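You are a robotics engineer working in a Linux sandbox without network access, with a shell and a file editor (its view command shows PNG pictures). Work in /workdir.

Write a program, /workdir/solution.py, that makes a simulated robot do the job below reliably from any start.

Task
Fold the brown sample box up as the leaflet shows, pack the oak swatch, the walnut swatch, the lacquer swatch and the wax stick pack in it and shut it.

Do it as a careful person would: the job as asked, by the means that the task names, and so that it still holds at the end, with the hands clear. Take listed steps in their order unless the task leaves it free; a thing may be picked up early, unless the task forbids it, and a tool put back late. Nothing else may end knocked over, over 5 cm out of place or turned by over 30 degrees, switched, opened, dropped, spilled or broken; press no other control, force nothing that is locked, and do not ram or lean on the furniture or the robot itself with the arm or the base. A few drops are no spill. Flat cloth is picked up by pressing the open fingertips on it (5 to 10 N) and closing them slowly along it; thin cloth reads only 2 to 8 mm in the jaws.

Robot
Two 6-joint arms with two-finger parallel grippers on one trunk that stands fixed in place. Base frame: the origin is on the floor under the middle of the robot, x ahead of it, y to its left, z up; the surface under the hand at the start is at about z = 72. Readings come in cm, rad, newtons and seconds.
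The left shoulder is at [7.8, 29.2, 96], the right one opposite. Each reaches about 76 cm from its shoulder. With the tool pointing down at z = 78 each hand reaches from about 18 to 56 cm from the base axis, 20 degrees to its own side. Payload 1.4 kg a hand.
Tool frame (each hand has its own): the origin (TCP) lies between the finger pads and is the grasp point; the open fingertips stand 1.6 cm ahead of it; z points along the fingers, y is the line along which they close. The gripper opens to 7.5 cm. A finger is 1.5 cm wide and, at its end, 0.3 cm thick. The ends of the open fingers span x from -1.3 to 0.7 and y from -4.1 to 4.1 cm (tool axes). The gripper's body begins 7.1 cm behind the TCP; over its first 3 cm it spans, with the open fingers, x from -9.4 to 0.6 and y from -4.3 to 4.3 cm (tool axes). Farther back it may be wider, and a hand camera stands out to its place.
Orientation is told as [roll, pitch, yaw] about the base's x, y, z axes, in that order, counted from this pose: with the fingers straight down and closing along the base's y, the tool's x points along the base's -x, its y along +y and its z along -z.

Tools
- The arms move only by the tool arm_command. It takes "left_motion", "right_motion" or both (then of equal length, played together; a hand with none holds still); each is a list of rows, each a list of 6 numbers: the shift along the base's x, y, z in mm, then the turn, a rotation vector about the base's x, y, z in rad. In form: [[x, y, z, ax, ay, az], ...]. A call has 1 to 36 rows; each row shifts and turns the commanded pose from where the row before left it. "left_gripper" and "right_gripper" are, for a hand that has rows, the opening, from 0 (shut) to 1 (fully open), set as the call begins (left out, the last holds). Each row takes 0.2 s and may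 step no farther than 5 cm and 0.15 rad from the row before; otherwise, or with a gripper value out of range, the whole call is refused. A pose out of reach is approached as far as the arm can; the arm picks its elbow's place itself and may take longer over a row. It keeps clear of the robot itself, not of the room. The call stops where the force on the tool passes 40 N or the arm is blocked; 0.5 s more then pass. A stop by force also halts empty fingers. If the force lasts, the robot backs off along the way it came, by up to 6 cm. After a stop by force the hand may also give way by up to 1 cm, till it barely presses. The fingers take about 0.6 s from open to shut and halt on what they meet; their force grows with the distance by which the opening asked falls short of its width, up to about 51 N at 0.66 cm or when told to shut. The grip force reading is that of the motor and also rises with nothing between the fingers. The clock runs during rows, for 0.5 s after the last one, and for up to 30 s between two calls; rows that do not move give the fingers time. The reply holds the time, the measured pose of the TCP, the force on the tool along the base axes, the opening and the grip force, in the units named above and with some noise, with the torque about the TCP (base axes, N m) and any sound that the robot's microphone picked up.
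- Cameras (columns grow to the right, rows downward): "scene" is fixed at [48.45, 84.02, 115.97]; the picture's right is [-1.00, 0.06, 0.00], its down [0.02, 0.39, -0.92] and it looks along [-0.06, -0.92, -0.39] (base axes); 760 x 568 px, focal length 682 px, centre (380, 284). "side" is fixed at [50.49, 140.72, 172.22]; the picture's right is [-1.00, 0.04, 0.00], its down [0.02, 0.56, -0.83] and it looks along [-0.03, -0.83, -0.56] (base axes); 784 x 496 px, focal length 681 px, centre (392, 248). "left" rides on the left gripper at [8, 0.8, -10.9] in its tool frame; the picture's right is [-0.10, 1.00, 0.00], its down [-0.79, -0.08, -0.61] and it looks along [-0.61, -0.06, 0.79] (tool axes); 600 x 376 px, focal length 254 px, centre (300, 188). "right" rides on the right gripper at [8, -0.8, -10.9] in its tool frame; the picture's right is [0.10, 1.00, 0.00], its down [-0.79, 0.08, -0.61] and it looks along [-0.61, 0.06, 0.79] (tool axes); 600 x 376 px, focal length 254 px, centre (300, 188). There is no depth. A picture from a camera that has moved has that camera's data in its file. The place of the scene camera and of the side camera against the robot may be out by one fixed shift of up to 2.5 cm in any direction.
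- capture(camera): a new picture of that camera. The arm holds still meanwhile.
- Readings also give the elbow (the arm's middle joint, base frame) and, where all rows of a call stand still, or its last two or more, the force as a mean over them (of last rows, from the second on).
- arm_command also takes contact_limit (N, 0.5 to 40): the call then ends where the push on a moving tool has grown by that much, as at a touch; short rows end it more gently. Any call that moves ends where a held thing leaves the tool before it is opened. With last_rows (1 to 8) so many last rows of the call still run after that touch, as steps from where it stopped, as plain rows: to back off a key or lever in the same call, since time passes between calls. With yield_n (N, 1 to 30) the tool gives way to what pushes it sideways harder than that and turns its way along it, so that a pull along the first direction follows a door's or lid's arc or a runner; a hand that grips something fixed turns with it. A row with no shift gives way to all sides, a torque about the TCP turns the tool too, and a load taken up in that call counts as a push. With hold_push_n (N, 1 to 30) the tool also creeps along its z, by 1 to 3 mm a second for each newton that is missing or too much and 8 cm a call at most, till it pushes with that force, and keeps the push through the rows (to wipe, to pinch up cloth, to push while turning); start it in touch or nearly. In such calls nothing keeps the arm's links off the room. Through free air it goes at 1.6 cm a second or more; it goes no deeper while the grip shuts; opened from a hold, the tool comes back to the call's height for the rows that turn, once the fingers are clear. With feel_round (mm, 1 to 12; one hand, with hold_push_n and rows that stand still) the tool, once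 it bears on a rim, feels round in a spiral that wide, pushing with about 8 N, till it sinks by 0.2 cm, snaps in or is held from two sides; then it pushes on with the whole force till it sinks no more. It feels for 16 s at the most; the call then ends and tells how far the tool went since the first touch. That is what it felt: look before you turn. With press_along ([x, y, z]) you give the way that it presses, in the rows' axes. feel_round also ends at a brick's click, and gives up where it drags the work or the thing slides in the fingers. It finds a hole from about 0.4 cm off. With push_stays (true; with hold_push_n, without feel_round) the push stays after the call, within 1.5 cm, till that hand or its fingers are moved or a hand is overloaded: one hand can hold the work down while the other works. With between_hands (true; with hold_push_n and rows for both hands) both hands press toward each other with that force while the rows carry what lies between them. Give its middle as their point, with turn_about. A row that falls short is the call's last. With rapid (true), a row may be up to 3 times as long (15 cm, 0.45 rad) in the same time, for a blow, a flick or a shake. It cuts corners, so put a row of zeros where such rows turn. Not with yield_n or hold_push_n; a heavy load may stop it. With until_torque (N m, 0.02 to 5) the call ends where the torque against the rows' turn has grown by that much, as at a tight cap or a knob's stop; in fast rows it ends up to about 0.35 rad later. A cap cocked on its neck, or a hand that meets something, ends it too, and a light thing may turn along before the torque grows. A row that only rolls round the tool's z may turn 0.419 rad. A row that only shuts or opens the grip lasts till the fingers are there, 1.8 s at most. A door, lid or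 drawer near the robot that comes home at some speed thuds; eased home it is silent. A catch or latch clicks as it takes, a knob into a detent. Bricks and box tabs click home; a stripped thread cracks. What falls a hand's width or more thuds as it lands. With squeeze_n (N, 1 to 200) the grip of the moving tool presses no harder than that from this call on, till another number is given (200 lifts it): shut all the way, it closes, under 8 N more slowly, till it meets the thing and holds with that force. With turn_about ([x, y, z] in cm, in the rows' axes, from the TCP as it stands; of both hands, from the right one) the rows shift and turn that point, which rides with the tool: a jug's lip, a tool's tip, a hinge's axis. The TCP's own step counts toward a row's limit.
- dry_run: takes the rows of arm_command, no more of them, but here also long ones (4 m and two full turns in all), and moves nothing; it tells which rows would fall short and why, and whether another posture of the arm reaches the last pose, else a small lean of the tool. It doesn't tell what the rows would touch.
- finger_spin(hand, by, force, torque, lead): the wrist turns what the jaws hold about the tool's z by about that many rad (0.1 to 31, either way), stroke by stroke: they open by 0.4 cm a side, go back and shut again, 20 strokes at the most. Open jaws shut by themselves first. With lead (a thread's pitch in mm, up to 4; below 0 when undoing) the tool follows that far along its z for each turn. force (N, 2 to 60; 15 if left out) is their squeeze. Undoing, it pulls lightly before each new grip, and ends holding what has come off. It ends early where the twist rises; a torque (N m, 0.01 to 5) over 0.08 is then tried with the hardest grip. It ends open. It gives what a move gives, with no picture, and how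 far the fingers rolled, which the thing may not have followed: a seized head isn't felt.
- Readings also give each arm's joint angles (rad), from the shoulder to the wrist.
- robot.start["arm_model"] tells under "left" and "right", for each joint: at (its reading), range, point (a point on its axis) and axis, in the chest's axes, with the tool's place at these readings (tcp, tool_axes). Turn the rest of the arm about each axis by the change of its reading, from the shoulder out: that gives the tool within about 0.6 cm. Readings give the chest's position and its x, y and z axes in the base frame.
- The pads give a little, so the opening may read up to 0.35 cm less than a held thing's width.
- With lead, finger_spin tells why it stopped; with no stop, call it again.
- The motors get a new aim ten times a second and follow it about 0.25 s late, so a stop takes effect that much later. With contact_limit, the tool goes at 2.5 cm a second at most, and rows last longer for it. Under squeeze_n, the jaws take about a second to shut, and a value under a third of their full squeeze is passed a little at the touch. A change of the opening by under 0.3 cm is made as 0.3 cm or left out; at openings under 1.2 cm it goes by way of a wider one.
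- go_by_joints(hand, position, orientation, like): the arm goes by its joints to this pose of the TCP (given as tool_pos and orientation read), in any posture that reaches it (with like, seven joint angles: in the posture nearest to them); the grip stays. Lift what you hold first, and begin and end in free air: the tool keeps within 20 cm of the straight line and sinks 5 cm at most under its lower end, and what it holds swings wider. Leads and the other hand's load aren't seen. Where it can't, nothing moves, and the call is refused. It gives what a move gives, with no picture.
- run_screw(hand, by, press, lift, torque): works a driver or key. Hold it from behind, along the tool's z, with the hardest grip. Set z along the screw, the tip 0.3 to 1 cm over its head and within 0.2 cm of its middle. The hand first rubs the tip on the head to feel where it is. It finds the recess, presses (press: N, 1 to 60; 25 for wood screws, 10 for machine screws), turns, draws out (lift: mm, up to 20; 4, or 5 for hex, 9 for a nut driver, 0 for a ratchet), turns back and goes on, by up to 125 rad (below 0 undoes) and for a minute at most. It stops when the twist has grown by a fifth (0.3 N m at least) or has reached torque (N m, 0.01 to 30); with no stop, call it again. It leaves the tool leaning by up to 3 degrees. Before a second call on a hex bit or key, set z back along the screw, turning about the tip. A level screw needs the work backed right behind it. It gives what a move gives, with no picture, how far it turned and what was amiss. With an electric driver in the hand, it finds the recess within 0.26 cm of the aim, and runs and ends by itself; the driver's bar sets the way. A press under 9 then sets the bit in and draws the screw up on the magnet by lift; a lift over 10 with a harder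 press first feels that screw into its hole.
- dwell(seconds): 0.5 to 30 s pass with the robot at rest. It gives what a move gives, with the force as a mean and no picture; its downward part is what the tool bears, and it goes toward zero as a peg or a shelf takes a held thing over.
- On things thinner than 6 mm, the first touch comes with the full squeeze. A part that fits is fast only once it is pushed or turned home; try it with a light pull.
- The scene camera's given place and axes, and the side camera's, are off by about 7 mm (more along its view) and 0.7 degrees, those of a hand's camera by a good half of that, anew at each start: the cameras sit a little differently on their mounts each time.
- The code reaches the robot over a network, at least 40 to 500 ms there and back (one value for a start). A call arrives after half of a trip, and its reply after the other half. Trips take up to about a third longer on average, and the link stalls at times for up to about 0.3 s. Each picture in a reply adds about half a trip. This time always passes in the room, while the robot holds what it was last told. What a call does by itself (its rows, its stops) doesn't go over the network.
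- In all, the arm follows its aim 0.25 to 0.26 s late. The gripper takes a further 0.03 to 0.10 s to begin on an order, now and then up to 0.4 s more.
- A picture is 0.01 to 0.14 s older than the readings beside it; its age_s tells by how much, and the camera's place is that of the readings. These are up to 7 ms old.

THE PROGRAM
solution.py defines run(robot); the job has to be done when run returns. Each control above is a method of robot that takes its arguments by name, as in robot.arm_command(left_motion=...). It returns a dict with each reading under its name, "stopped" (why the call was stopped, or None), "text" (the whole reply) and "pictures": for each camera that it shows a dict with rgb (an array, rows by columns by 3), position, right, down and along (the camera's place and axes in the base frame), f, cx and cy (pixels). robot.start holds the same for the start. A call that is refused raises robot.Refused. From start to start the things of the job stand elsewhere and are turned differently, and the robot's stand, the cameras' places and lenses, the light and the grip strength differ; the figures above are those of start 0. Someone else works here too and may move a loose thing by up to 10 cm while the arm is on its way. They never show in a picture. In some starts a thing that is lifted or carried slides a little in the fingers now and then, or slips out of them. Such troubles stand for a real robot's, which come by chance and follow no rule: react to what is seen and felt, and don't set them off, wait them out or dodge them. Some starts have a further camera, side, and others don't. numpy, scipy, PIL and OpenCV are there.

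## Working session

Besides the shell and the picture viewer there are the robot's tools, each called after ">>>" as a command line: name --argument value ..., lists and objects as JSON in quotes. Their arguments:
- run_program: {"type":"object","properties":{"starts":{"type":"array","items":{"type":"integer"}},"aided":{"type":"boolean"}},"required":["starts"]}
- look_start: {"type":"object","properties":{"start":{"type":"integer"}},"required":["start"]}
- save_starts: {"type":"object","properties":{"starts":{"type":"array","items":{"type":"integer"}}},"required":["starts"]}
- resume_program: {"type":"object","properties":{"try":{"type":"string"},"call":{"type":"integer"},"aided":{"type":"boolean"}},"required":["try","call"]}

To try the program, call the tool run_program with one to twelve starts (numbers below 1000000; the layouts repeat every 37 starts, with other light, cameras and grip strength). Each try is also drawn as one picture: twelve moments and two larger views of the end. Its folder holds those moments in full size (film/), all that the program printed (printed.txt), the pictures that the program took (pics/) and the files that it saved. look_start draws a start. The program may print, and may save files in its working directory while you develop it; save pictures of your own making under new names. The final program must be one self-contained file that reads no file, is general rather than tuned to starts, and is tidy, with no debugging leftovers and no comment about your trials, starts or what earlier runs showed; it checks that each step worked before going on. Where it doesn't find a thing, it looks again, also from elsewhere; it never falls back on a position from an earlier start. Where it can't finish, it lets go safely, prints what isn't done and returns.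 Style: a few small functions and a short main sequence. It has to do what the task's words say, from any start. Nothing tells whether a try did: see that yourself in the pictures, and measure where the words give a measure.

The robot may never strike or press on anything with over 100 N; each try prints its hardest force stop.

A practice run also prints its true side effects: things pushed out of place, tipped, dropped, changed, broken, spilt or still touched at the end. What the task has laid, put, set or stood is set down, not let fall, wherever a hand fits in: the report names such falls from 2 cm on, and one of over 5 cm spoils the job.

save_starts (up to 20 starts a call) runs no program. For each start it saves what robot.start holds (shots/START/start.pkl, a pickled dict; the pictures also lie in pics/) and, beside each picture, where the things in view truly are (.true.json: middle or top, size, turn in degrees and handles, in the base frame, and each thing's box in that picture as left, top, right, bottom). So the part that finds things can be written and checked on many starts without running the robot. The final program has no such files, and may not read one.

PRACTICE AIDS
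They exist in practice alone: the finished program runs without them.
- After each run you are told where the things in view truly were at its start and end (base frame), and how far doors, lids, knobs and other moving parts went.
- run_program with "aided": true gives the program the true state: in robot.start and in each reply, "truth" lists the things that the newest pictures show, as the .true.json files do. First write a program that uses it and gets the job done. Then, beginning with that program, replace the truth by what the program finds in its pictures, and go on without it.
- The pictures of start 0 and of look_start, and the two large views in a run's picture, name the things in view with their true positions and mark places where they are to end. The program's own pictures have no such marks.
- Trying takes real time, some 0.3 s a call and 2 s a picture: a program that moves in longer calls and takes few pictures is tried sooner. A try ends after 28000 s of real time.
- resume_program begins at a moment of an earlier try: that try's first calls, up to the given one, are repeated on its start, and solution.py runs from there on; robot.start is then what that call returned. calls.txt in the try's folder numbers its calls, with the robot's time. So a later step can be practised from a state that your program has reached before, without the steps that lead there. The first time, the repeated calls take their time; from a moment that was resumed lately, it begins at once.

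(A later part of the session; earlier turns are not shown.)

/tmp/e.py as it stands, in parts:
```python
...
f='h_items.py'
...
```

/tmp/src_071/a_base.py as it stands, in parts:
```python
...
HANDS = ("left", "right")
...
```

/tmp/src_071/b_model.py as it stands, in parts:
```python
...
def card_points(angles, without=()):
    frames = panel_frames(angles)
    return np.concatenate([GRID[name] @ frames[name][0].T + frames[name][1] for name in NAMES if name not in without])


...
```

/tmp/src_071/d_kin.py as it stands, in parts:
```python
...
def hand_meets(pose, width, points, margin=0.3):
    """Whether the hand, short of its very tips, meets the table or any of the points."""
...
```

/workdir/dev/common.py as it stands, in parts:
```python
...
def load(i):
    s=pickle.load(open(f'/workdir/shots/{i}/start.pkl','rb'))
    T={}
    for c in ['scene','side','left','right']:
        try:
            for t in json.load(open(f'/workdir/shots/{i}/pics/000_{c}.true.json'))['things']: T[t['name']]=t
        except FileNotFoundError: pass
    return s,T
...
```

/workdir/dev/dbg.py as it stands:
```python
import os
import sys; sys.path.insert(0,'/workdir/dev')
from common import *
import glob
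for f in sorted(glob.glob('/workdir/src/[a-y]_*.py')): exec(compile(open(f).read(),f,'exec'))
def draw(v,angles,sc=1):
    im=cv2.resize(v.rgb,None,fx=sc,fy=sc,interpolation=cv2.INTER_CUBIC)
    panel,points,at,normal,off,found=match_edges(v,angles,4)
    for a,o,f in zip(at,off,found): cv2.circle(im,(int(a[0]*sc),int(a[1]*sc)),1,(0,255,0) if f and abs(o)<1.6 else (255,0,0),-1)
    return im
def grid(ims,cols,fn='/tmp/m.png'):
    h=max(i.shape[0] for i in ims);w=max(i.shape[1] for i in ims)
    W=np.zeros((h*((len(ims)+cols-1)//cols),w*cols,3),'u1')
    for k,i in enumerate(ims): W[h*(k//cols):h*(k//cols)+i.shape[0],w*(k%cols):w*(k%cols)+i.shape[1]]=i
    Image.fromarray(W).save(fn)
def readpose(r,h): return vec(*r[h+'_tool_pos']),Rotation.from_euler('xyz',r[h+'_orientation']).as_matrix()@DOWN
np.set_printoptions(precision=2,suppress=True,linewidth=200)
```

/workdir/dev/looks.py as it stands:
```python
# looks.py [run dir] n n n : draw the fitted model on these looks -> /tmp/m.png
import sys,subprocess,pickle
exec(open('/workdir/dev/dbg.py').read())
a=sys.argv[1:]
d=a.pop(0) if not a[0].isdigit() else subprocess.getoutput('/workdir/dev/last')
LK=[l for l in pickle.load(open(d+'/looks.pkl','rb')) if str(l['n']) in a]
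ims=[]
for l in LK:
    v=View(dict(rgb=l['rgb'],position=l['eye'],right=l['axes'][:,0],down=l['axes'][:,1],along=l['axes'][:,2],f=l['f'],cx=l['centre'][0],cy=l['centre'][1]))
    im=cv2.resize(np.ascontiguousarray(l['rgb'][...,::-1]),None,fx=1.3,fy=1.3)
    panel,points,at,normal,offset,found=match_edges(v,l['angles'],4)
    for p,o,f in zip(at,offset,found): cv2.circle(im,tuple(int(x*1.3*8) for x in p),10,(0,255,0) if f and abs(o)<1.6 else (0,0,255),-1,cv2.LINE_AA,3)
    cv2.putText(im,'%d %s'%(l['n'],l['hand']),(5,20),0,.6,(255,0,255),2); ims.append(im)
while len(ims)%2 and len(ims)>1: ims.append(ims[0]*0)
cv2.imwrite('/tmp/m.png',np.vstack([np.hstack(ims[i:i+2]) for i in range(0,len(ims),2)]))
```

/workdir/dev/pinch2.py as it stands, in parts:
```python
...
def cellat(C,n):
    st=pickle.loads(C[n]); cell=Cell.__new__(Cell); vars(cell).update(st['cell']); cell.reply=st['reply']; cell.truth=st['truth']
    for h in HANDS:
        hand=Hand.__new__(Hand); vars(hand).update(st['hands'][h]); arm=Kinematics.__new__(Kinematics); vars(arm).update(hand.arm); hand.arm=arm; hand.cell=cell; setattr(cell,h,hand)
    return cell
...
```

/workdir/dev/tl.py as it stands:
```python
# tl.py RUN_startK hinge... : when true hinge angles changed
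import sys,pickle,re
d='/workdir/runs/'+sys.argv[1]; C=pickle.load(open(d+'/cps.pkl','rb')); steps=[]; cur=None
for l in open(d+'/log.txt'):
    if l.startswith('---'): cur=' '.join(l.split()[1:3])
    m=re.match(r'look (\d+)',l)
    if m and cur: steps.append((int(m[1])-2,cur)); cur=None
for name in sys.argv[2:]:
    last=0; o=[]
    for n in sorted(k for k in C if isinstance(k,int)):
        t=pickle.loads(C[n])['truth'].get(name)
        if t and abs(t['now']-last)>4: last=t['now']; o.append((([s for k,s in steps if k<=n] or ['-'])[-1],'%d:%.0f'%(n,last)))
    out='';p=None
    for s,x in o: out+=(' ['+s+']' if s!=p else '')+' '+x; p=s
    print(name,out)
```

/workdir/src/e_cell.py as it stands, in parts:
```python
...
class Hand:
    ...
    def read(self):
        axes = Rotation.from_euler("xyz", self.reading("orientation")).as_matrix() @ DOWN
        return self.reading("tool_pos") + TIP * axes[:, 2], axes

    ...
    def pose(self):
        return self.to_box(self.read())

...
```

```bash
cd /workdir; python3 - <<'E'
import pickle,re,glob
for d in sorted(glob.glob('runs/07[01]_*')):
    L=open(d+'/log.txt').read(); m=re.search(r'--- raise (.*)\n(?:.*\n)*?  gripped (\d+)',L)
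    if not m: continue
    C=pickle.load(open(d+'/cps.pkl','rb')); st=pickle.loads(C[int(m[2])]); e=pickle.loads(C[max(k for k in C if isinstance(k,int) and k<int(m[2])+14)])
    print(d[5:],m[1][:28],*['%s %.0f/%.0f(%d)'%(k,st['cell']['angles'][k],st['truth'][k]['now'],st['truth'][k]['call']) for k in ('bearR','bearL') if k in st['truth']],'at',m[2],*['%s %.0f/%.0f(%d)'%(k,e['cell']['angles'][k],e['truth'][k]['now'],e['truth'][k]['call']) for k in ('back','lid') if k in e['truth']])
E
for s in 17 22 0 10; do python3 dev/tl.py 071_start$s bearR bearL | cut -c1-300; done; W=150 dev/part 071_start22 205 232
```

```text
070_start10 right wingL 1.5 15 1 -35 [4. bearR 87/85(729) bearL 87/86(721) at 729 back 32/34(742) lid 3/-0(742)
070_start29 right wingL 1.5 15 1 -35 [0. bearR 8/-30(823) bearL 87/86(825) at 832 back 31/34(845) lid 5/-0(840)
071_start0 right wingL -0.5 -15 1 -42 [ bearR 87/88(792) bearL 85/86(792) at 792 back 34/34(804) lid 0/-0(805)
071_start10 right wingL 1.5 15 1 -35 [4. bearR 87/86(663) bearL 87/87(655) at 663 back 32/34(676) lid 5/-0(676)
071_start14 right wingL 1.5 -15 1 -42 [0 bearR 79/78(619) bearL 84/86(617) at 619 back 45/76(625) lid 2/-0(632)
071_start17 right wingL 1.5 15 1 -35 [4. bearR 84/73(723) bearL 86/86(715) at 723 back 37/18(736) lid 14/34(736)
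071_start22 right wingL 1.5 15 1 -35 [0. bearR 29/31(868) bearL 88/87(874) at 874 back 45/-0(884) lid 2/31(887)
071_start26 right wingL 1.5 15 1 -35 [4. bearR 85/85(765) bearL 86/86(759) at 765 back 33/35(777) lid 3/-0(778)
071_start3 right wingL 1.5 15 1 -35 [4. bearR 87/86(956) bearL 86/86(949) at 956 back 30/32(968) lid 3/-0(969)
071_start34 right wingL 1.5 15 1 -35 [4. bearR 87/87(667) bearL 86/86(660) at 667 back 32/32(679) lid 2/-0(680)
071_start4 right wingL -0.5 15 1 -35 [4 bearR 77/77(906) bearL 84/86(906) at 906 back 34/36(919) lid 3/0(919)
071_start6 right wingL 1.5 15 1 -35 [4. bearR 88/87(741) bearL 85/86(734) at 741 back 31/32(753) lid 0/-0(754)
bearR  [press sideR] 52:-4 53:-12 56:1 72:-4 73:-10 76:-0 154:-11 157:1 172:-10 173:-14 175:-9 176:0 [roll bearR] 207:48 208:97 209:148 211:96 212:87 [close front] 420:72 [raise right] 729:85
bearL  [roll sideL] 135:-8 136:-29 137:-14 [roll bearL] 229:40 230:94 231:149 233:95 234:87
bearR  [press sideR] 64:-7 67:-0 84:-8 87:-1 103:-7 106:-2 168:-6 171:-0 [roll sideR] 187:-14 188:-39 189:-20 [roll bearR] 218:-13 219:32 220:66 221:32 [shut 30] 1137:43 1144:32
bearL  [roll sideL] 149:-12 150:-33 151:-17 [roll bearL] 243:40 244:95 245:150 247:96 248:88 [shut 30] 1141:121 1144:88
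bearR  [press sideR] 159:-7 161:-0 176:-11 177:-16 180:-3 196:-17 199:-11 200:-6 [roll bearR] 267:44 268:97 269:150 271:96 272:88
bearL  [roll sideL] 91:-6 93:-1 [press sideL] 217:-6 220:-0 [roll sideL] 235:-11 236:-46 237:-24 [roll bearL] 289:34 290:90 291:149 293:94 294:88
bearR  [press sideR] 70:-11 73:1 89:-8 90:-12 93:0 109:-9 110:-14 111:-10 112:-5 190:-14 193:-2 209:-10 210:-16 213:-3 [roll bearR] 245:46 246:98 247:149 249:95 250:87
bearL  [roll sideL] 171:-9 172:-22 173:-10 [roll bearL] 268:43 269:96 270:150 272:95 273:88
--- roll bearR 150.0 right 0.0 75 1 [0.0,-10.0,0.3] 30 -35 85
look 207 l 0.96 off [-0.5,1.0,-0.8] [2.2,-0.7,-2.7] boxerr [-0.8,0.5] -0.2
  felt 211 1.0 -0.26 [1.27,-0.57,2.8]
  holding 212 l tip [0.3,-10.4,-0.1] w 0.0 g 45 F [0,1,18]  boxerr [-0.8,0.6] -0.2
look 214 r 0.57 off [-0.4,0.7,-1.3] [-8.1,5.0,3.3] boxerr [-1.2,-1.7] -5.2 bearR -23/-20
  around 217 r tip [9.7,10.6,2.6] w 3.0 g 0 F [-1,0,1] bearR=-20 boxerr [-1.2,-1.7] -5.2
  gripped 218 r tip [10.1,10.4,2.5] w 0.15 g 59 F [3,4,7] bearR=-13 boxerr [-1.2,-1.7] -5.2
STOP 221 stopped in row 5 (right hand): the held thing left the tool; the commanded pose is now the measured one
  rolled 222 r tip [6.7,4.5,2.3] w 0.0 g 45 F [-1,-1,0] sideR=77 bearR=32 boxerr [-1.1,-1.7] -5.2
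  held 223 r tip [6.7,4.5,2.3] w 0.0 g 46 F [-1,0,-1] sideR=77 bearR=32 boxerr [-1.1,-1.7] -5.2
look 227 r 0.82 off [-0.0,-1.0,0.4] [-3.5,3.5,3.4] boxerr [-0.3,-0.4] 0.5 bearR 89/32
--- roll bearL 150.0 right 0.0 75 -1 [5.0,-10.0,0.3] 30 -35 -85
look 231 l 0.87 off [-0.0,0.4,-0.8] [2.3,-1.1,-2.7] boxerr [-0.6,-0.0] 0.5 bearR 86/32
```

```bash
cd /workdir; python3 - <<'E'
import re,glob,numpy as np
R=[]
for d in sorted(glob.glob('runs/071_*')):
    cur='';last={}
    for l in open(d+'/log.txt'):
        if l.startswith('---'): cur=' '.join(l.split()[1:3])
        m=re.match(r'look (\d+) (\w) (\S+) off (\S+) (\S+) boxerr (\S+) (\S+)(.*)',l)
        if m:
            sh,tw,ye=float(m[3]),np.array(eval(m[5])),float(m[7]); R.append((sh,abs(ye)))
            errs=[(k,int(a),int(b)) for k,a,b in re.findall(r'(\w+) (-?\d+)/(-?\d+)',m[8]) if abs(int(a)-int(b))>9]
            if sh<0.66 or abs(ye)>3 : print(d[9:],m[1],m[2],cur,sh,'tw',tw,'prev',last.get(m[2]),'yaw',ye,errs)
            last[m[2]]=tw
R=np.array(R); print(len(R),np.percentile(R[:,0],[1,5,25,50]))
E
python3 dev/looks.py runs/071_start22 214 227
```

```text
start0 458 l close front 0.65 tw [ 1.8  3.6 -0.7] prev [ 3.7  4.7 -0.6] yaw -0.1 []
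start0 816 l carry oak 0.62 tw [ 5.1  2.7 -0.5] prev [ 5.   2.4 -0.5] yaw -1.0 []
start0 837 l carry walnut 0.61 tw [ 5.6  2.3 -0.5] prev [ 5.1  2.7 -0.5] yaw -0.7 []
start0 878 r carry wax 0.57 tw [-0.1  0.6  1.7] prev [ 1.7 -0.   1.7] yaw -0.7 []
start0 903 l shut 30 0.62 tw [ 2.3  4.4 -0.7] prev [ 4.2  3.9 -0.6] yaw -1.0 []
start0 960 r shut 30 0.58 tw [ 1.  -2.5  1.8] prev [ 0.9 -3.   1.8] yaw 0.2 []
start10 416 l close front 0.65 tw [ 3.7 -0.  -3.2] prev [ 5.3  2.1 -3.3] yaw 1.7 []
start10 447 r close front 0.63 tw [ 0.2  1.7 -1.3] prev [ 0.1  1.5 -1.3] yaw 0.2 []
start10 686 l carry oak 0.6 tw [ 5.1 -0.7 -3.1] prev [ 5.9 -1.4 -3.1] yaw 1.7 []
start10 704 l carry walnut 0.62 tw [ 5.6 -0.9 -3.1] prev [ 5.1 -0.7 -3.1] yaw 1.2 []
start10 764 l shut 30 0.59 tw [ 3.2  0.6 -3.2] prev [ 5.5 -1.7 -3.1] yaw 0.2 []
start14 363 r close front 0.65 tw [ 2.3 -0.2 -1.6] prev [ 2.5 -0.  -1.6] yaw -0.1 []
start14 629 r raise right 0.46 tw [ 3.2 -1.9 -1.6] prev [ 3.2 -1.9 -1.6] yaw 1.3 [('back', 45, 76)]
start17 360 r lift front 0.63 tw [ 1.8  2.3 -3.5] prev [ 1.1  2.1 -3.5] yaw 2.5 []
start17 422 r close front 0.58 tw [ 2.3  3.6 -3.5] prev [ 2.1  3.5 -3.5] yaw 1.3 []
start17 749 l carry oak 0.48 tw [-2.6 -1.7 -1.1] prev [-2.6 -1.7 -1.1] yaw 1.2 []
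start17 775 l carry walnut 0.53 tw [-2.6 -1.7 -1.1] prev [-2.6 -1.7 -1.1] yaw 1.2 []
start22 214 r roll bearR 0.57 tw [-8.1  5.   3.3] prev [-4.9  1.4  3.1] yaw -5.2 []
start22 448 l close front 0.56 tw [ 3.3  1.3 -2.8] prev [ 3.7  2.5 -2.8] yaw -1.7 []
start22 610 r roll wingL 0.55 tw [-4.7  0.5  3.2] prev [-4.7  0.5  3.2] yaw 1.2 []
start22 613 r roll wingL 0.65 tw [-1.7  2.8  3.3] prev [-4.7  0.5  3.2] yaw 4.1 [('wingL', 23, 7)]
start22 932 r raise right 0.56 tw [-4.6  7.1  3.2] prev [-3.   6.7  3.3] yaw 2.9 [('back', 15, 0), ('lid', 7, 33)]
start22 945 l carry oak 0.64 tw [ 3.2 -1.1 -2.7] prev [ 3.5  0.1 -2.7] yaw 0.4 []
start22 1041 r steer sideR 0.63 tw [-5.5  4.6  3.1] prev [-5.4  4.4  3.1] yaw 0.0 []
start22 1052 r shut 30 0.61 tw [-1.2  1.2  3.1] prev [-5.5  4.6  3.1] yaw -4.0 [('back', 29, -1), ('lid', 7, 32)]
start22 1072 r shut 30 0.35 tw [-1.2  1.2  3.1] prev [-1.2  1.2  3.1] yaw -3.0 [('back', 90, 0), ('lid', 90, 33)]
start22 1090 l shut 30 0.65 tw [ 1.3 -1.1 -2.7] prev [ 2.  -1.1 -2.7] yaw -0.4 [('lid', 50, 33)]
start22 1148 r shut 30 0.25 tw [0.1 3.2 3.1] prev [0.1 3.2 3.1] yaw 5.1 [('lid', 90, 68), ('back', 90, 3)]
start22 1166 l shut 30 0.34 tw [ 2.5 -1.1 -2.7] prev [ 2.5 -1.1 -2.7] yaw 5.1 [('lid', 90, 56), ('back', 90, 0)]
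start26 533 r roll wingL 0.89 tw [-3.4  2.  -3.3] prev [-2.9 -0.7 -3.3] yaw 3.3 []
start26 552 r roll wingL 0.83 tw [-4.1  1.3 -3.3] prev [-3.7  1.5 -3.3] yaw 4.2 []
start26 562 r roll wingL 0.79 tw [-4.1  2.1 -3.3] prev [-4.1  1.3 -3.3] yaw 3.8 []
start26 819 r carry oak 0.56 tw [-2.6 -0.6 -3.3] prev [-3.7  0.9 -3.3] yaw 1.1 []
start26 838 l carry walnut 0.51 tw [-1.3 -0.6  2.6] prev [-1.3 -0.6  2.6] yaw 1.1 []
start26 897 l carry wax 0.65 tw [-0.7 -0.1  2.6] prev [-1.3 -0.6  2.6] yaw 0.1 []
start26 914 r shut 24 0.64 tw [-3.3  2.1 -3.2] prev [-3.1 -0.7 -3.3] yaw 0.4 []
start26 936 r shut 24 0.63 tw [-6.4  1.6 -3.3] prev [-3.3  2.1 -3.2] yaw 1.4 [('lid', 41, 52), ('back', 92, 54)]
start29 250 l roll sideL 0.6 tw [ 1.3 -0.  -3.8] prev [ 2.3  0.6 -3.8] yaw -1.3 [('sideL', 4, 21)]
start29 460 l roll sideL 0.78 tw [ 1.5  0.  -3.8] prev [ 3.2  0.2 -3.8] yaw 5.7 []
start29 627 l roll sideL 0.61 tw [ 2.6 -0.1 -3.7] prev [ 4.5  0.3 -3.7] yaw 3.3 [('sideL', -7, 12)]
start3 441 r close front 0.6 tw [-1.9  3.4 -1.9] prev [-1.9  3.8 -1.8] yaw 0.4 []
start3 979 l carry oak 0.56 tw [ 0.  -0.9 -4.4] prev [ 0.6  0.3 -4.4] yaw 1.2 []
start3 1013 l carry walnut 0.57 tw [ 0.6 -0.8 -4.4] prev [ 0.  -0.9 -4.4] yaw 1.1 []
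start34 390 l lift front 0.58 tw [ 0.2  0.7 -0.9] prev [ 0.8  0.9 -0.9] yaw 0.7 []
start34 448 r close front 0.64 tw [ 1.5  0.8 -4.4] prev [ 1.3  0.6 -4.4] yaw 0.2 []
start34 691 l carry oak 0.46 tw [ 0.7  1.  -0.9] prev [ 0.7  1.  -0.9] yaw -0.5 []
start34 728 l carry walnut 0.58 tw [ 1.1  0.8 -0.9] prev [ 0.7  1.  -0.9] yaw -0.0 []
start34 764 l carry lacquer 0.65 tw [ 0.6  1.4 -0.9] prev [ 1.1  0.8 -0.9] yaw 0.1 []
start4 43 r steer sideR 0.65 tw [-2.8 -0.4  3.1] prev [-1.4 -1.7  3. ] yaw -1.5 []
start4 52 r steer sideR 0.65 tw [-2.6 -0.5  3.1] prev [-2.8 -0.4  3.1] yaw -1.3 []
start4 349 r close front 0.5 tw [-1.6 -0.6  3. ] prev [-1.6 -0.6  3. ] yaw -1.3 []
start4 939 l carry oak 0.6 tw [-3.6 -0.8  2.1] prev [-3.8 -0.9  2.1] yaw -1.9 []
start6 360 l lift front 0.58 tw [ 0.4  2.  -1.4] prev [ 1.6  1.6 -1.4] yaw 0.0 []
start6 414 r close front 0.55 tw [ 0.5 -1.   0.7] prev [ 0.  -0.7  0.7] yaw -0.7 []
start6 452 r pinch wingL 0.61 tw [ 0.4 -1.7  0.7] prev [ 0.8 -1.1  0.7] yaw 0.2 []
start6 454 r pinch wingL 0.63 tw [ 0.5 -1.2  0.7] prev [ 0.4 -1.7  0.7] yaw 0.1 []
start6 467 r pinch wingL 0.6 tw [ 0.5 -1.5  0.7] prev [ 0.5 -1.2  0.7] yaw -0.9 []
start6 479 r steer sideR 0.63 tw [ 0.6 -0.7  0.7] prev [ 0.1 -0.6  0.7] yaw 0.0 []
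start6 521 r pinch wingL 0.64 tw [ 0.5 -1.1  0.7] prev [ 0.7 -0.9  0.7] yaw -0.5 []
start6 523 r roll wingL 0.53 tw [ 0.5 -1.1  0.7] prev [ 0.5 -1.1  0.7] yaw -0.5 []
start6 526 r roll wingL 0.62 tw [ 1.  -1.5  0.7] prev [ 0.5 -1.1  0.7] yaw -1.3 []
start6 554 r pinch wingL 0.59 tw [ 1.  -0.7  0.7] prev [ 0.3 -1.   0.7] yaw -0.8 []
start6 565 r pinch wingL 0.62 tw [ 0.8 -0.9  0.7] prev [ 1.  -0.7  0.7] yaw -0.2 []
start6 567 r roll wingL 0.54 tw [ 0.8 -0.9  0.7] prev [ 0.8 -0.9  0.7] yaw -0.2 []
start6 570 r roll wingL 0.59 tw [ 1.2 -1.8  0.7] prev [ 0.8 -0.9  0.7] yaw -1.2 []
start6 572 r roll wingL 0.61 tw [ 0.8 -1.9  0.7] prev [ 1.2 -1.8  0.7] yaw -1.4 []
start6 586 r roll wingL 0.64 tw [ 1.2 -1.8  0.7] prev [ 0.8 -1.9  0.7] yaw -0.1 []
start6 791 l carry oak 0.64 tw [ 2.3  1.  -1.4] prev [ 2.7  1.2 -1.4] yaw 0.5 []
start6 814 l carry walnut 0.63 tw [ 2.6  1.2 -1.4] prev [ 2.3  1.  -1.4] yaw -0.8 []
start6 834 l carry lacquer 0.58 tw [ 1.7  2.9 -1.4] prev [ 2.6  1.2 -1.4] yaw -0.0 []
1089 [0.5488 0.64   0.78   0.83  ]
```

View /tmp/m.png

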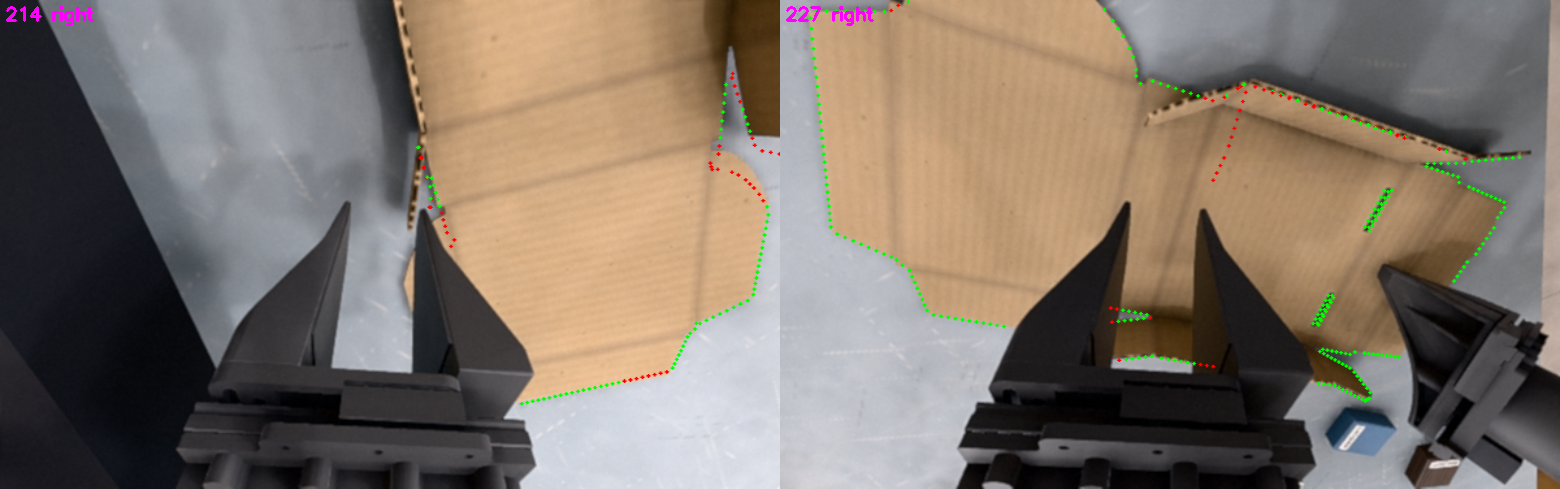

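```bash
cd /workdir; cat > dev/near.py <<'E'
# near.py RUN_startK a b panel : per call, how near the hands' rows came to a panel (margin at which hand_meets fires)
import sys,pickle
a=sys.argv[1:]; exec(open('/workdir/dev/pinch2.py').read().split("if __name__")[0])
d='/workdir/runs/'+a[0]; C=pickle.load(open(d+'/cps.pkl','rb')); H={x[0]:x for x in pickle.load(open(d+'/hist.pkl','rb'))}
for n in range(int(a[1]),int(a[2])+1):
    c=cellat(C,n); pts=card_points(c.angles,a[3:]); o=''
    for h in HANDS:
        hand=getattr(c,h); m=next((m for m in (-.5,0,.3,.6,1,1.5) if hand_meets((hand.pose[0]+20*Z,hand.pose[1]),hand.width,pts+20*Z,m)),None)
        if m is not None: o+=' %s %.1f tip %s'%(h[0],m,hand.pose[0].round(1))
    t=c.truth.get(a[3],{})
    if o: print(n,o,'truth',t.get('now'),t.get('call'))
E
python3 dev/near.py 071_start17 385 425 bearR | awk 'NR%3==1'; grep -e '--- close' runs/071_start{17,14,4,0,6,10}/log.txt; python3 dev/near.py 071_start14 440 512 wingL | awk 'NR%2==1'; grep -e '--- pinch tuck' runs/071_start14/log.txt
```

```text
387  r 0.6 tip [0.1 3.8 0.7] truth 85.9 387
390  r 0.0 tip [0.4 3.9 0.2] truth 85.9 390
393  l 1.5 tip [  1.6 -11.1   3.7] r 0.3 tip [0.7 3.9 0.2] truth 85.9 393
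396  l 1.0 tip [  1.6 -10.8   2.7] r 0.3 tip [0.7 3.9 0.2] truth 85.9 396
399  l 0.6 tip [ 2.2 -8.9  3.2] r 0.3 tip [0.7 3.9 0.2] truth 85.9 399
402  l -0.5 tip [ 1.9 -5.7  5.1] r 0.3 tip [0.7 3.9 0.2] truth 85.9 402
405  l -0.5 tip [ 2.  -6.   4.8] r 0.3 tip [0.8 4.1 0.1] truth 85.9 405
408  l 0.0 tip [ 2.9 -6.1  2.9] r 0.0 tip [ 1.1  4.5 -0.2] truth 85.9 408
411  l 0.3 tip [ 2.4 -6.8  3. ] r 1.0 tip [1.2 3.  0.9] truth 85.9 411
414  l 0.3 tip [ 2.7 -6.8  2.9] r 0.0 tip [ 1.8  4.4 -0.2] truth 85.9 414
417  l 0.3 tip [ 2.6 -7.   2.9] r 0.0 tip [ 1.8  4.4 -0.2] truth 85.9 417
420  l 0.3 tip [ 3.4 -7.3  0.3] truth 72.4 420
423  l 0.0 tip [ 3.4 -7.5  0.3] truth 72.4 423
runs/071_start17/log.txt:--- close front 2 35 1 [0.0,4.0,0.3] 36 45 45 -6 24 135 65
runs/071_start17/log.txt:--- close front 2 35 1 [0.0,4.0,0.3] 24 65 -85 -6 24 135 65
runs/071_start14/log.txt:--- close front 2 35 1 [0.0,4.0,0.3] 38 0 -85 -4.5 24 135 65
runs/071_start4/log.txt:--- close front 2 35 1 [0.0,4.0,0.3] 26 0 -85 -6 24 135 65
runs/071_start0/log.txt:--- close front 3 42 1 [1.0,4.0,0.3] 36 45 -45 -4.5 12 90 65
runs/071_start6/log.txt:--- close front 2 35 1 [0.0,4.0,0.3] 36 45 45 -6 12 135 65
runs/071_start10/log.txt:--- close front 2 35 1 [0.0,4.0,0.3] 36 45 -45 -6 12 135 65
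447  r 0.3 tip [-0.  27.6 -0. ] truth 88.4 447
449  r 0.0 tip [ 0.  27.2 -0.3] truth 88.4 449
451  r 0.6 tip [-0.5 26.3  2.9] truth 83.4 451
461  r 0.3 tip [-0.1 27.6 -0. ] truth 83.5 461
463  r 0.0 tip [ 0.  27.2 -0.3] truth 83.5 463
465  r 0.6 tip [-0.5 26.3  2.9] truth 79.8 465
477  r 0.3 tip [-0.1 27.6 -0. ] truth 79.8 477
479  r 0.0 tip [ 0.  27.2 -0.3] truth 79.8 479
481  r 0.6 tip [-0.4 26.4  3. ] truth 77.9 481
489  r 0.3 tip [ 0.  27.7 -0. ] truth 77.9 489
491  r 0.0 tip [ 0.1 27.2 -0.3] truth 77.9 491
493  r 0.3 tip [-0.3 26.4  3. ] truth 74.0 493
502  r 0.3 tip [-0.1 27.5  0.1] truth 74.0 502
504  r 0.3 tip [-0.  27.6 -0.2] truth 74.0 504
506  r 0.3 tip [-0.5 26.2  1.4] truth 74.0 506
512  r 0.6 tip [ 1.  29.5  0.8] truth 71.4 512
--- pinch tuck right 0 1 10
--- pinch tuck right 0 1 10
--- pinch tuck right 0 1 10
--- pinch tuck right 0 1 10
--- pinch tuck right 0 1 10
```

```bash
cd /workdir; W=150 dev/part 071_start26 900 940 | grep -v -e felt; W=150 dev/part 071_start6 845 900 | grep -v felt | awk '/--- shut/{f=1} f'| grep -e horn -e route -e off -e held| tail -14
```

```text
  over 901 l tip [3.2,-2.4,1.2] w 3.89 g 12 F [0,-1,-1]  boxerr [0.1,0.3] 0.1
  set 902 l tip [3.2,-2.4,0.5] w 3.89 g 12 F [0,-2,3]  boxerr [0.1,0.3] 0.1
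--- shut 24 75 0 [-0.0,0.47,-0.88] [1.0,0.0,0.0]
look 906 l 0.79 off [-0.1,0.3,-0.2] [-1.6,0.3,2.6] boxerr [0.1,0.4] -1.1 back 32/35
  horn 910 l tip [-0.0,-7.0,4.0] w 1.04 g 22 F [1,0,1] front=90 boxerr [-0.0,0.8] -1.1
  horn 912 l tip [-0.1,-6.8,3.2] w 1.53 g 11 F [0,0,1] front=90 boxerr [-0.0,0.8] -0.1
look 914 r 0.64 off [-0.3,1.6,-0.4] [-3.3,2.1,-3.2] boxerr [0.3,-1.8] 0.4 back 40/35 lid 3/-0
  route 916 r tip [-0.1,20.8,10.0] w 0.88 g 0 F [-1,1,1] tuck=78 boxerr [0.3,-1.8] 0.4
  route 917 r tip [-0.2,18.7,12.5] w 0.87 g 0 F [0,1,1] tuck=78 boxerr [0.3,-1.9] 0.4
  route 918 r tip [-0.2,15.5,14.3] w 0.88 g 0 F [0,1,-1] lid=2 tuck=78 boxerr [0.3,-1.9] 0.4
  route 919 r tip [0.0,12.8,15.4] w 0.88 g 0 F [0,1,0] lid=4 tuck=78 boxerr [0.2,-1.9] 0.4
  route 920 r tip [0.1,9.9,16.0] w 0.88 g 0 F [0,1,1] lid=6 tuck=78 boxerr [0.2,-1.9] 0.4
  route 921 r tip [0.1,7.0,16.1] w 0.88 g 0 F [0,0,0] lid=7 tuck=78 boxerr [0.2,-1.9] 0.4
  route 922 r tip [0.0,5.2,14.5] w 0.88 g 0 F [0,2,1] lid=8 tuck=78 boxerr [0.2,-1.9] 0.4
  route 923 r tip [-0.0,3.8,12.8] w 0.88 g 0 F [-1,2,0] lid=7 tuck=78 boxerr [0.2,-1.9] 0.4
  route 924 r tip [-0.0,3.0,11.2] w 0.87 g 0 F [-1,1,1] back=90 lid=13 tuck=78 boxerr [0.2,-1.9] 0.4
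  route 925 r tip [-0.1,2.5,9.6] w 0.87 g 0 F [-1,1,1] back=90 lid=22 tuck=78 boxerr [0.2,-1.9] 0.4
  route 926 r tip [-0.1,1.6,8.4] w 0.88 g 0 F [0,0,3] back=90 lid=36 boxerr [0.2,-1.9] 0.4
  route 927 r tip [0.1,1.0,6.9] w 0.88 g 1 F [1,0,3] back=90 lid=55 tuck=78 boxerr [0.3,-1.9] 0.4
  route 929 r tip [0.1,1.0,6.6] w 0.92 g 1 F [0,2,12] back=90 lid=56 tuck=80 boxerr [0.3,-1.9] 0.4
  route 931 r tip [0.1,1.0,5.7] w 0.83 g 0 F [0,1,15] back=90 lid=68 tuck=97 boxerr [0.3,-1.9] 0.4
  left off 932 l tip [-0.0,-10.6,10.9] w 3.2 g 0 F [0,1,0] back=90 lid=81 tuck=66 boxerr [0.3,-1.9] 0.4
  route 933 r tip [0.1,1.0,5.0] w 0.82 g 0 F [-3,1,16] back=90 lid=84 wingL=102 wingR=101 tuck=51 boxerr [0.3,-1.9] 0.4
  held 934 r tip [0.1,1.0,4.9] w 0.82 g 0 F [-1,0,16] back=90 lid=84 tuck=46 boxerr [0.3,-1.8] 0.4
  off 935 r tip [1.0,4.5,14.3] w 0.88 g 0 F [1,-1,-2] back=54 lid=52 tuck=64 boxerr [0.3,-2.1] 0.4
look 936 r 0.63 off [-0.3,1.4,-1.9] [-6.4,1.6,-3.3] boxerr [0.5,-1.8] 1.4 lid 41/52 back 92/54
  route 878 r tip [0.1,10.6,15.8] w 0.99 g 0 F [0,1,1] lid=7 tuck=77 boxerr [-0.5,-0.2] -1.1 tilt 1
  route 879 r tip [0.1,7.0,16.1] w 0.99 g 0 F [-1,1,0] lid=7 tuck=77 boxerr [-0.5,-0.2] -1.1 tilt 1
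  route 880 r tip [0.1,5.3,14.4] w 0.99 g 0 F [0,2,1] lid=17 tuck=77 boxerr [-0.5,-0.2] -1.1 tilt 1
  route 881 r tip [0.2,3.7,13.1] w 0.99 g 0 F [0,1,1] lid=28 tuck=77 boxerr [-0.5,-0.2] -1.1 tilt 1
  route 882 r tip [0.2,2.4,11.3] w 0.99 g 0 F [0,0,2] back=90 lid=41 tuck=77 boxerr [-0.5,-0.3] -1.1 tilt 1
  route 883 r tip [0.2,1.6,9.8] w 0.99 g 0 F [0,0,2] back=90 lid=52 tuck=77 boxerr [-0.5,-0.3] -1.1
  route 884 r tip [0.3,1.3,9.0] w 0.99 g 0 F [1,3,6] back=90 lid=57 tuck=77 boxerr [-0.4,-0.4] -1.1
  route 885 r tip [0.2,0.8,7.6] w 0.96 g 0 F [0,3,9] back=90 lid=68 tuck=95 boxerr [-0.4,-0.4] -1.1
  route 887 r tip [0.2,1.0,5.5] w 0.96 g 0 F [-1,2,8] back=89 lid=86 tuck=111 boxerr [-0.4,-0.4] -1.1
  left off 888 l tip [-0.0,-10.6,10.8] w 2.44 g 0 F [-1,2,-1] back=87 lid=90 tuck=89 boxerr [-0.4,-0.6] -0.1
  route 889 r tip [0.4,1.2,4.6] w 0.94 g 0 F [0,1,16] back=88 wingR=101 wingL=98 lid=95 tuck=85 boxerr [-0.4,-0.6] -0.1
  held 890 r tip [0.4,1.2,4.6] w 0.94 g 0 F [-1,0,16] back=88 lid=95 tuck=85 boxerr [-0.4,-0.6] -0.1
  off 891 r tip [1.6,5.2,13.7] w 0.99 g 0 F [0,-2,0] back=88 lid=95 tuck=85 boxerr [-0.4,-0.6] -0.1
look 892 r 0.8 off [0.1,-0.7,-0.1] [0.7,-1.3,0.7] boxerr [-0.3,-1.0] -0.1 lid 86/95 back 91/88
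```

```bash
cd /workdir; python3 dev/looks.py runs/071_start26 906 914 936 897
```

```text
(no output)
```

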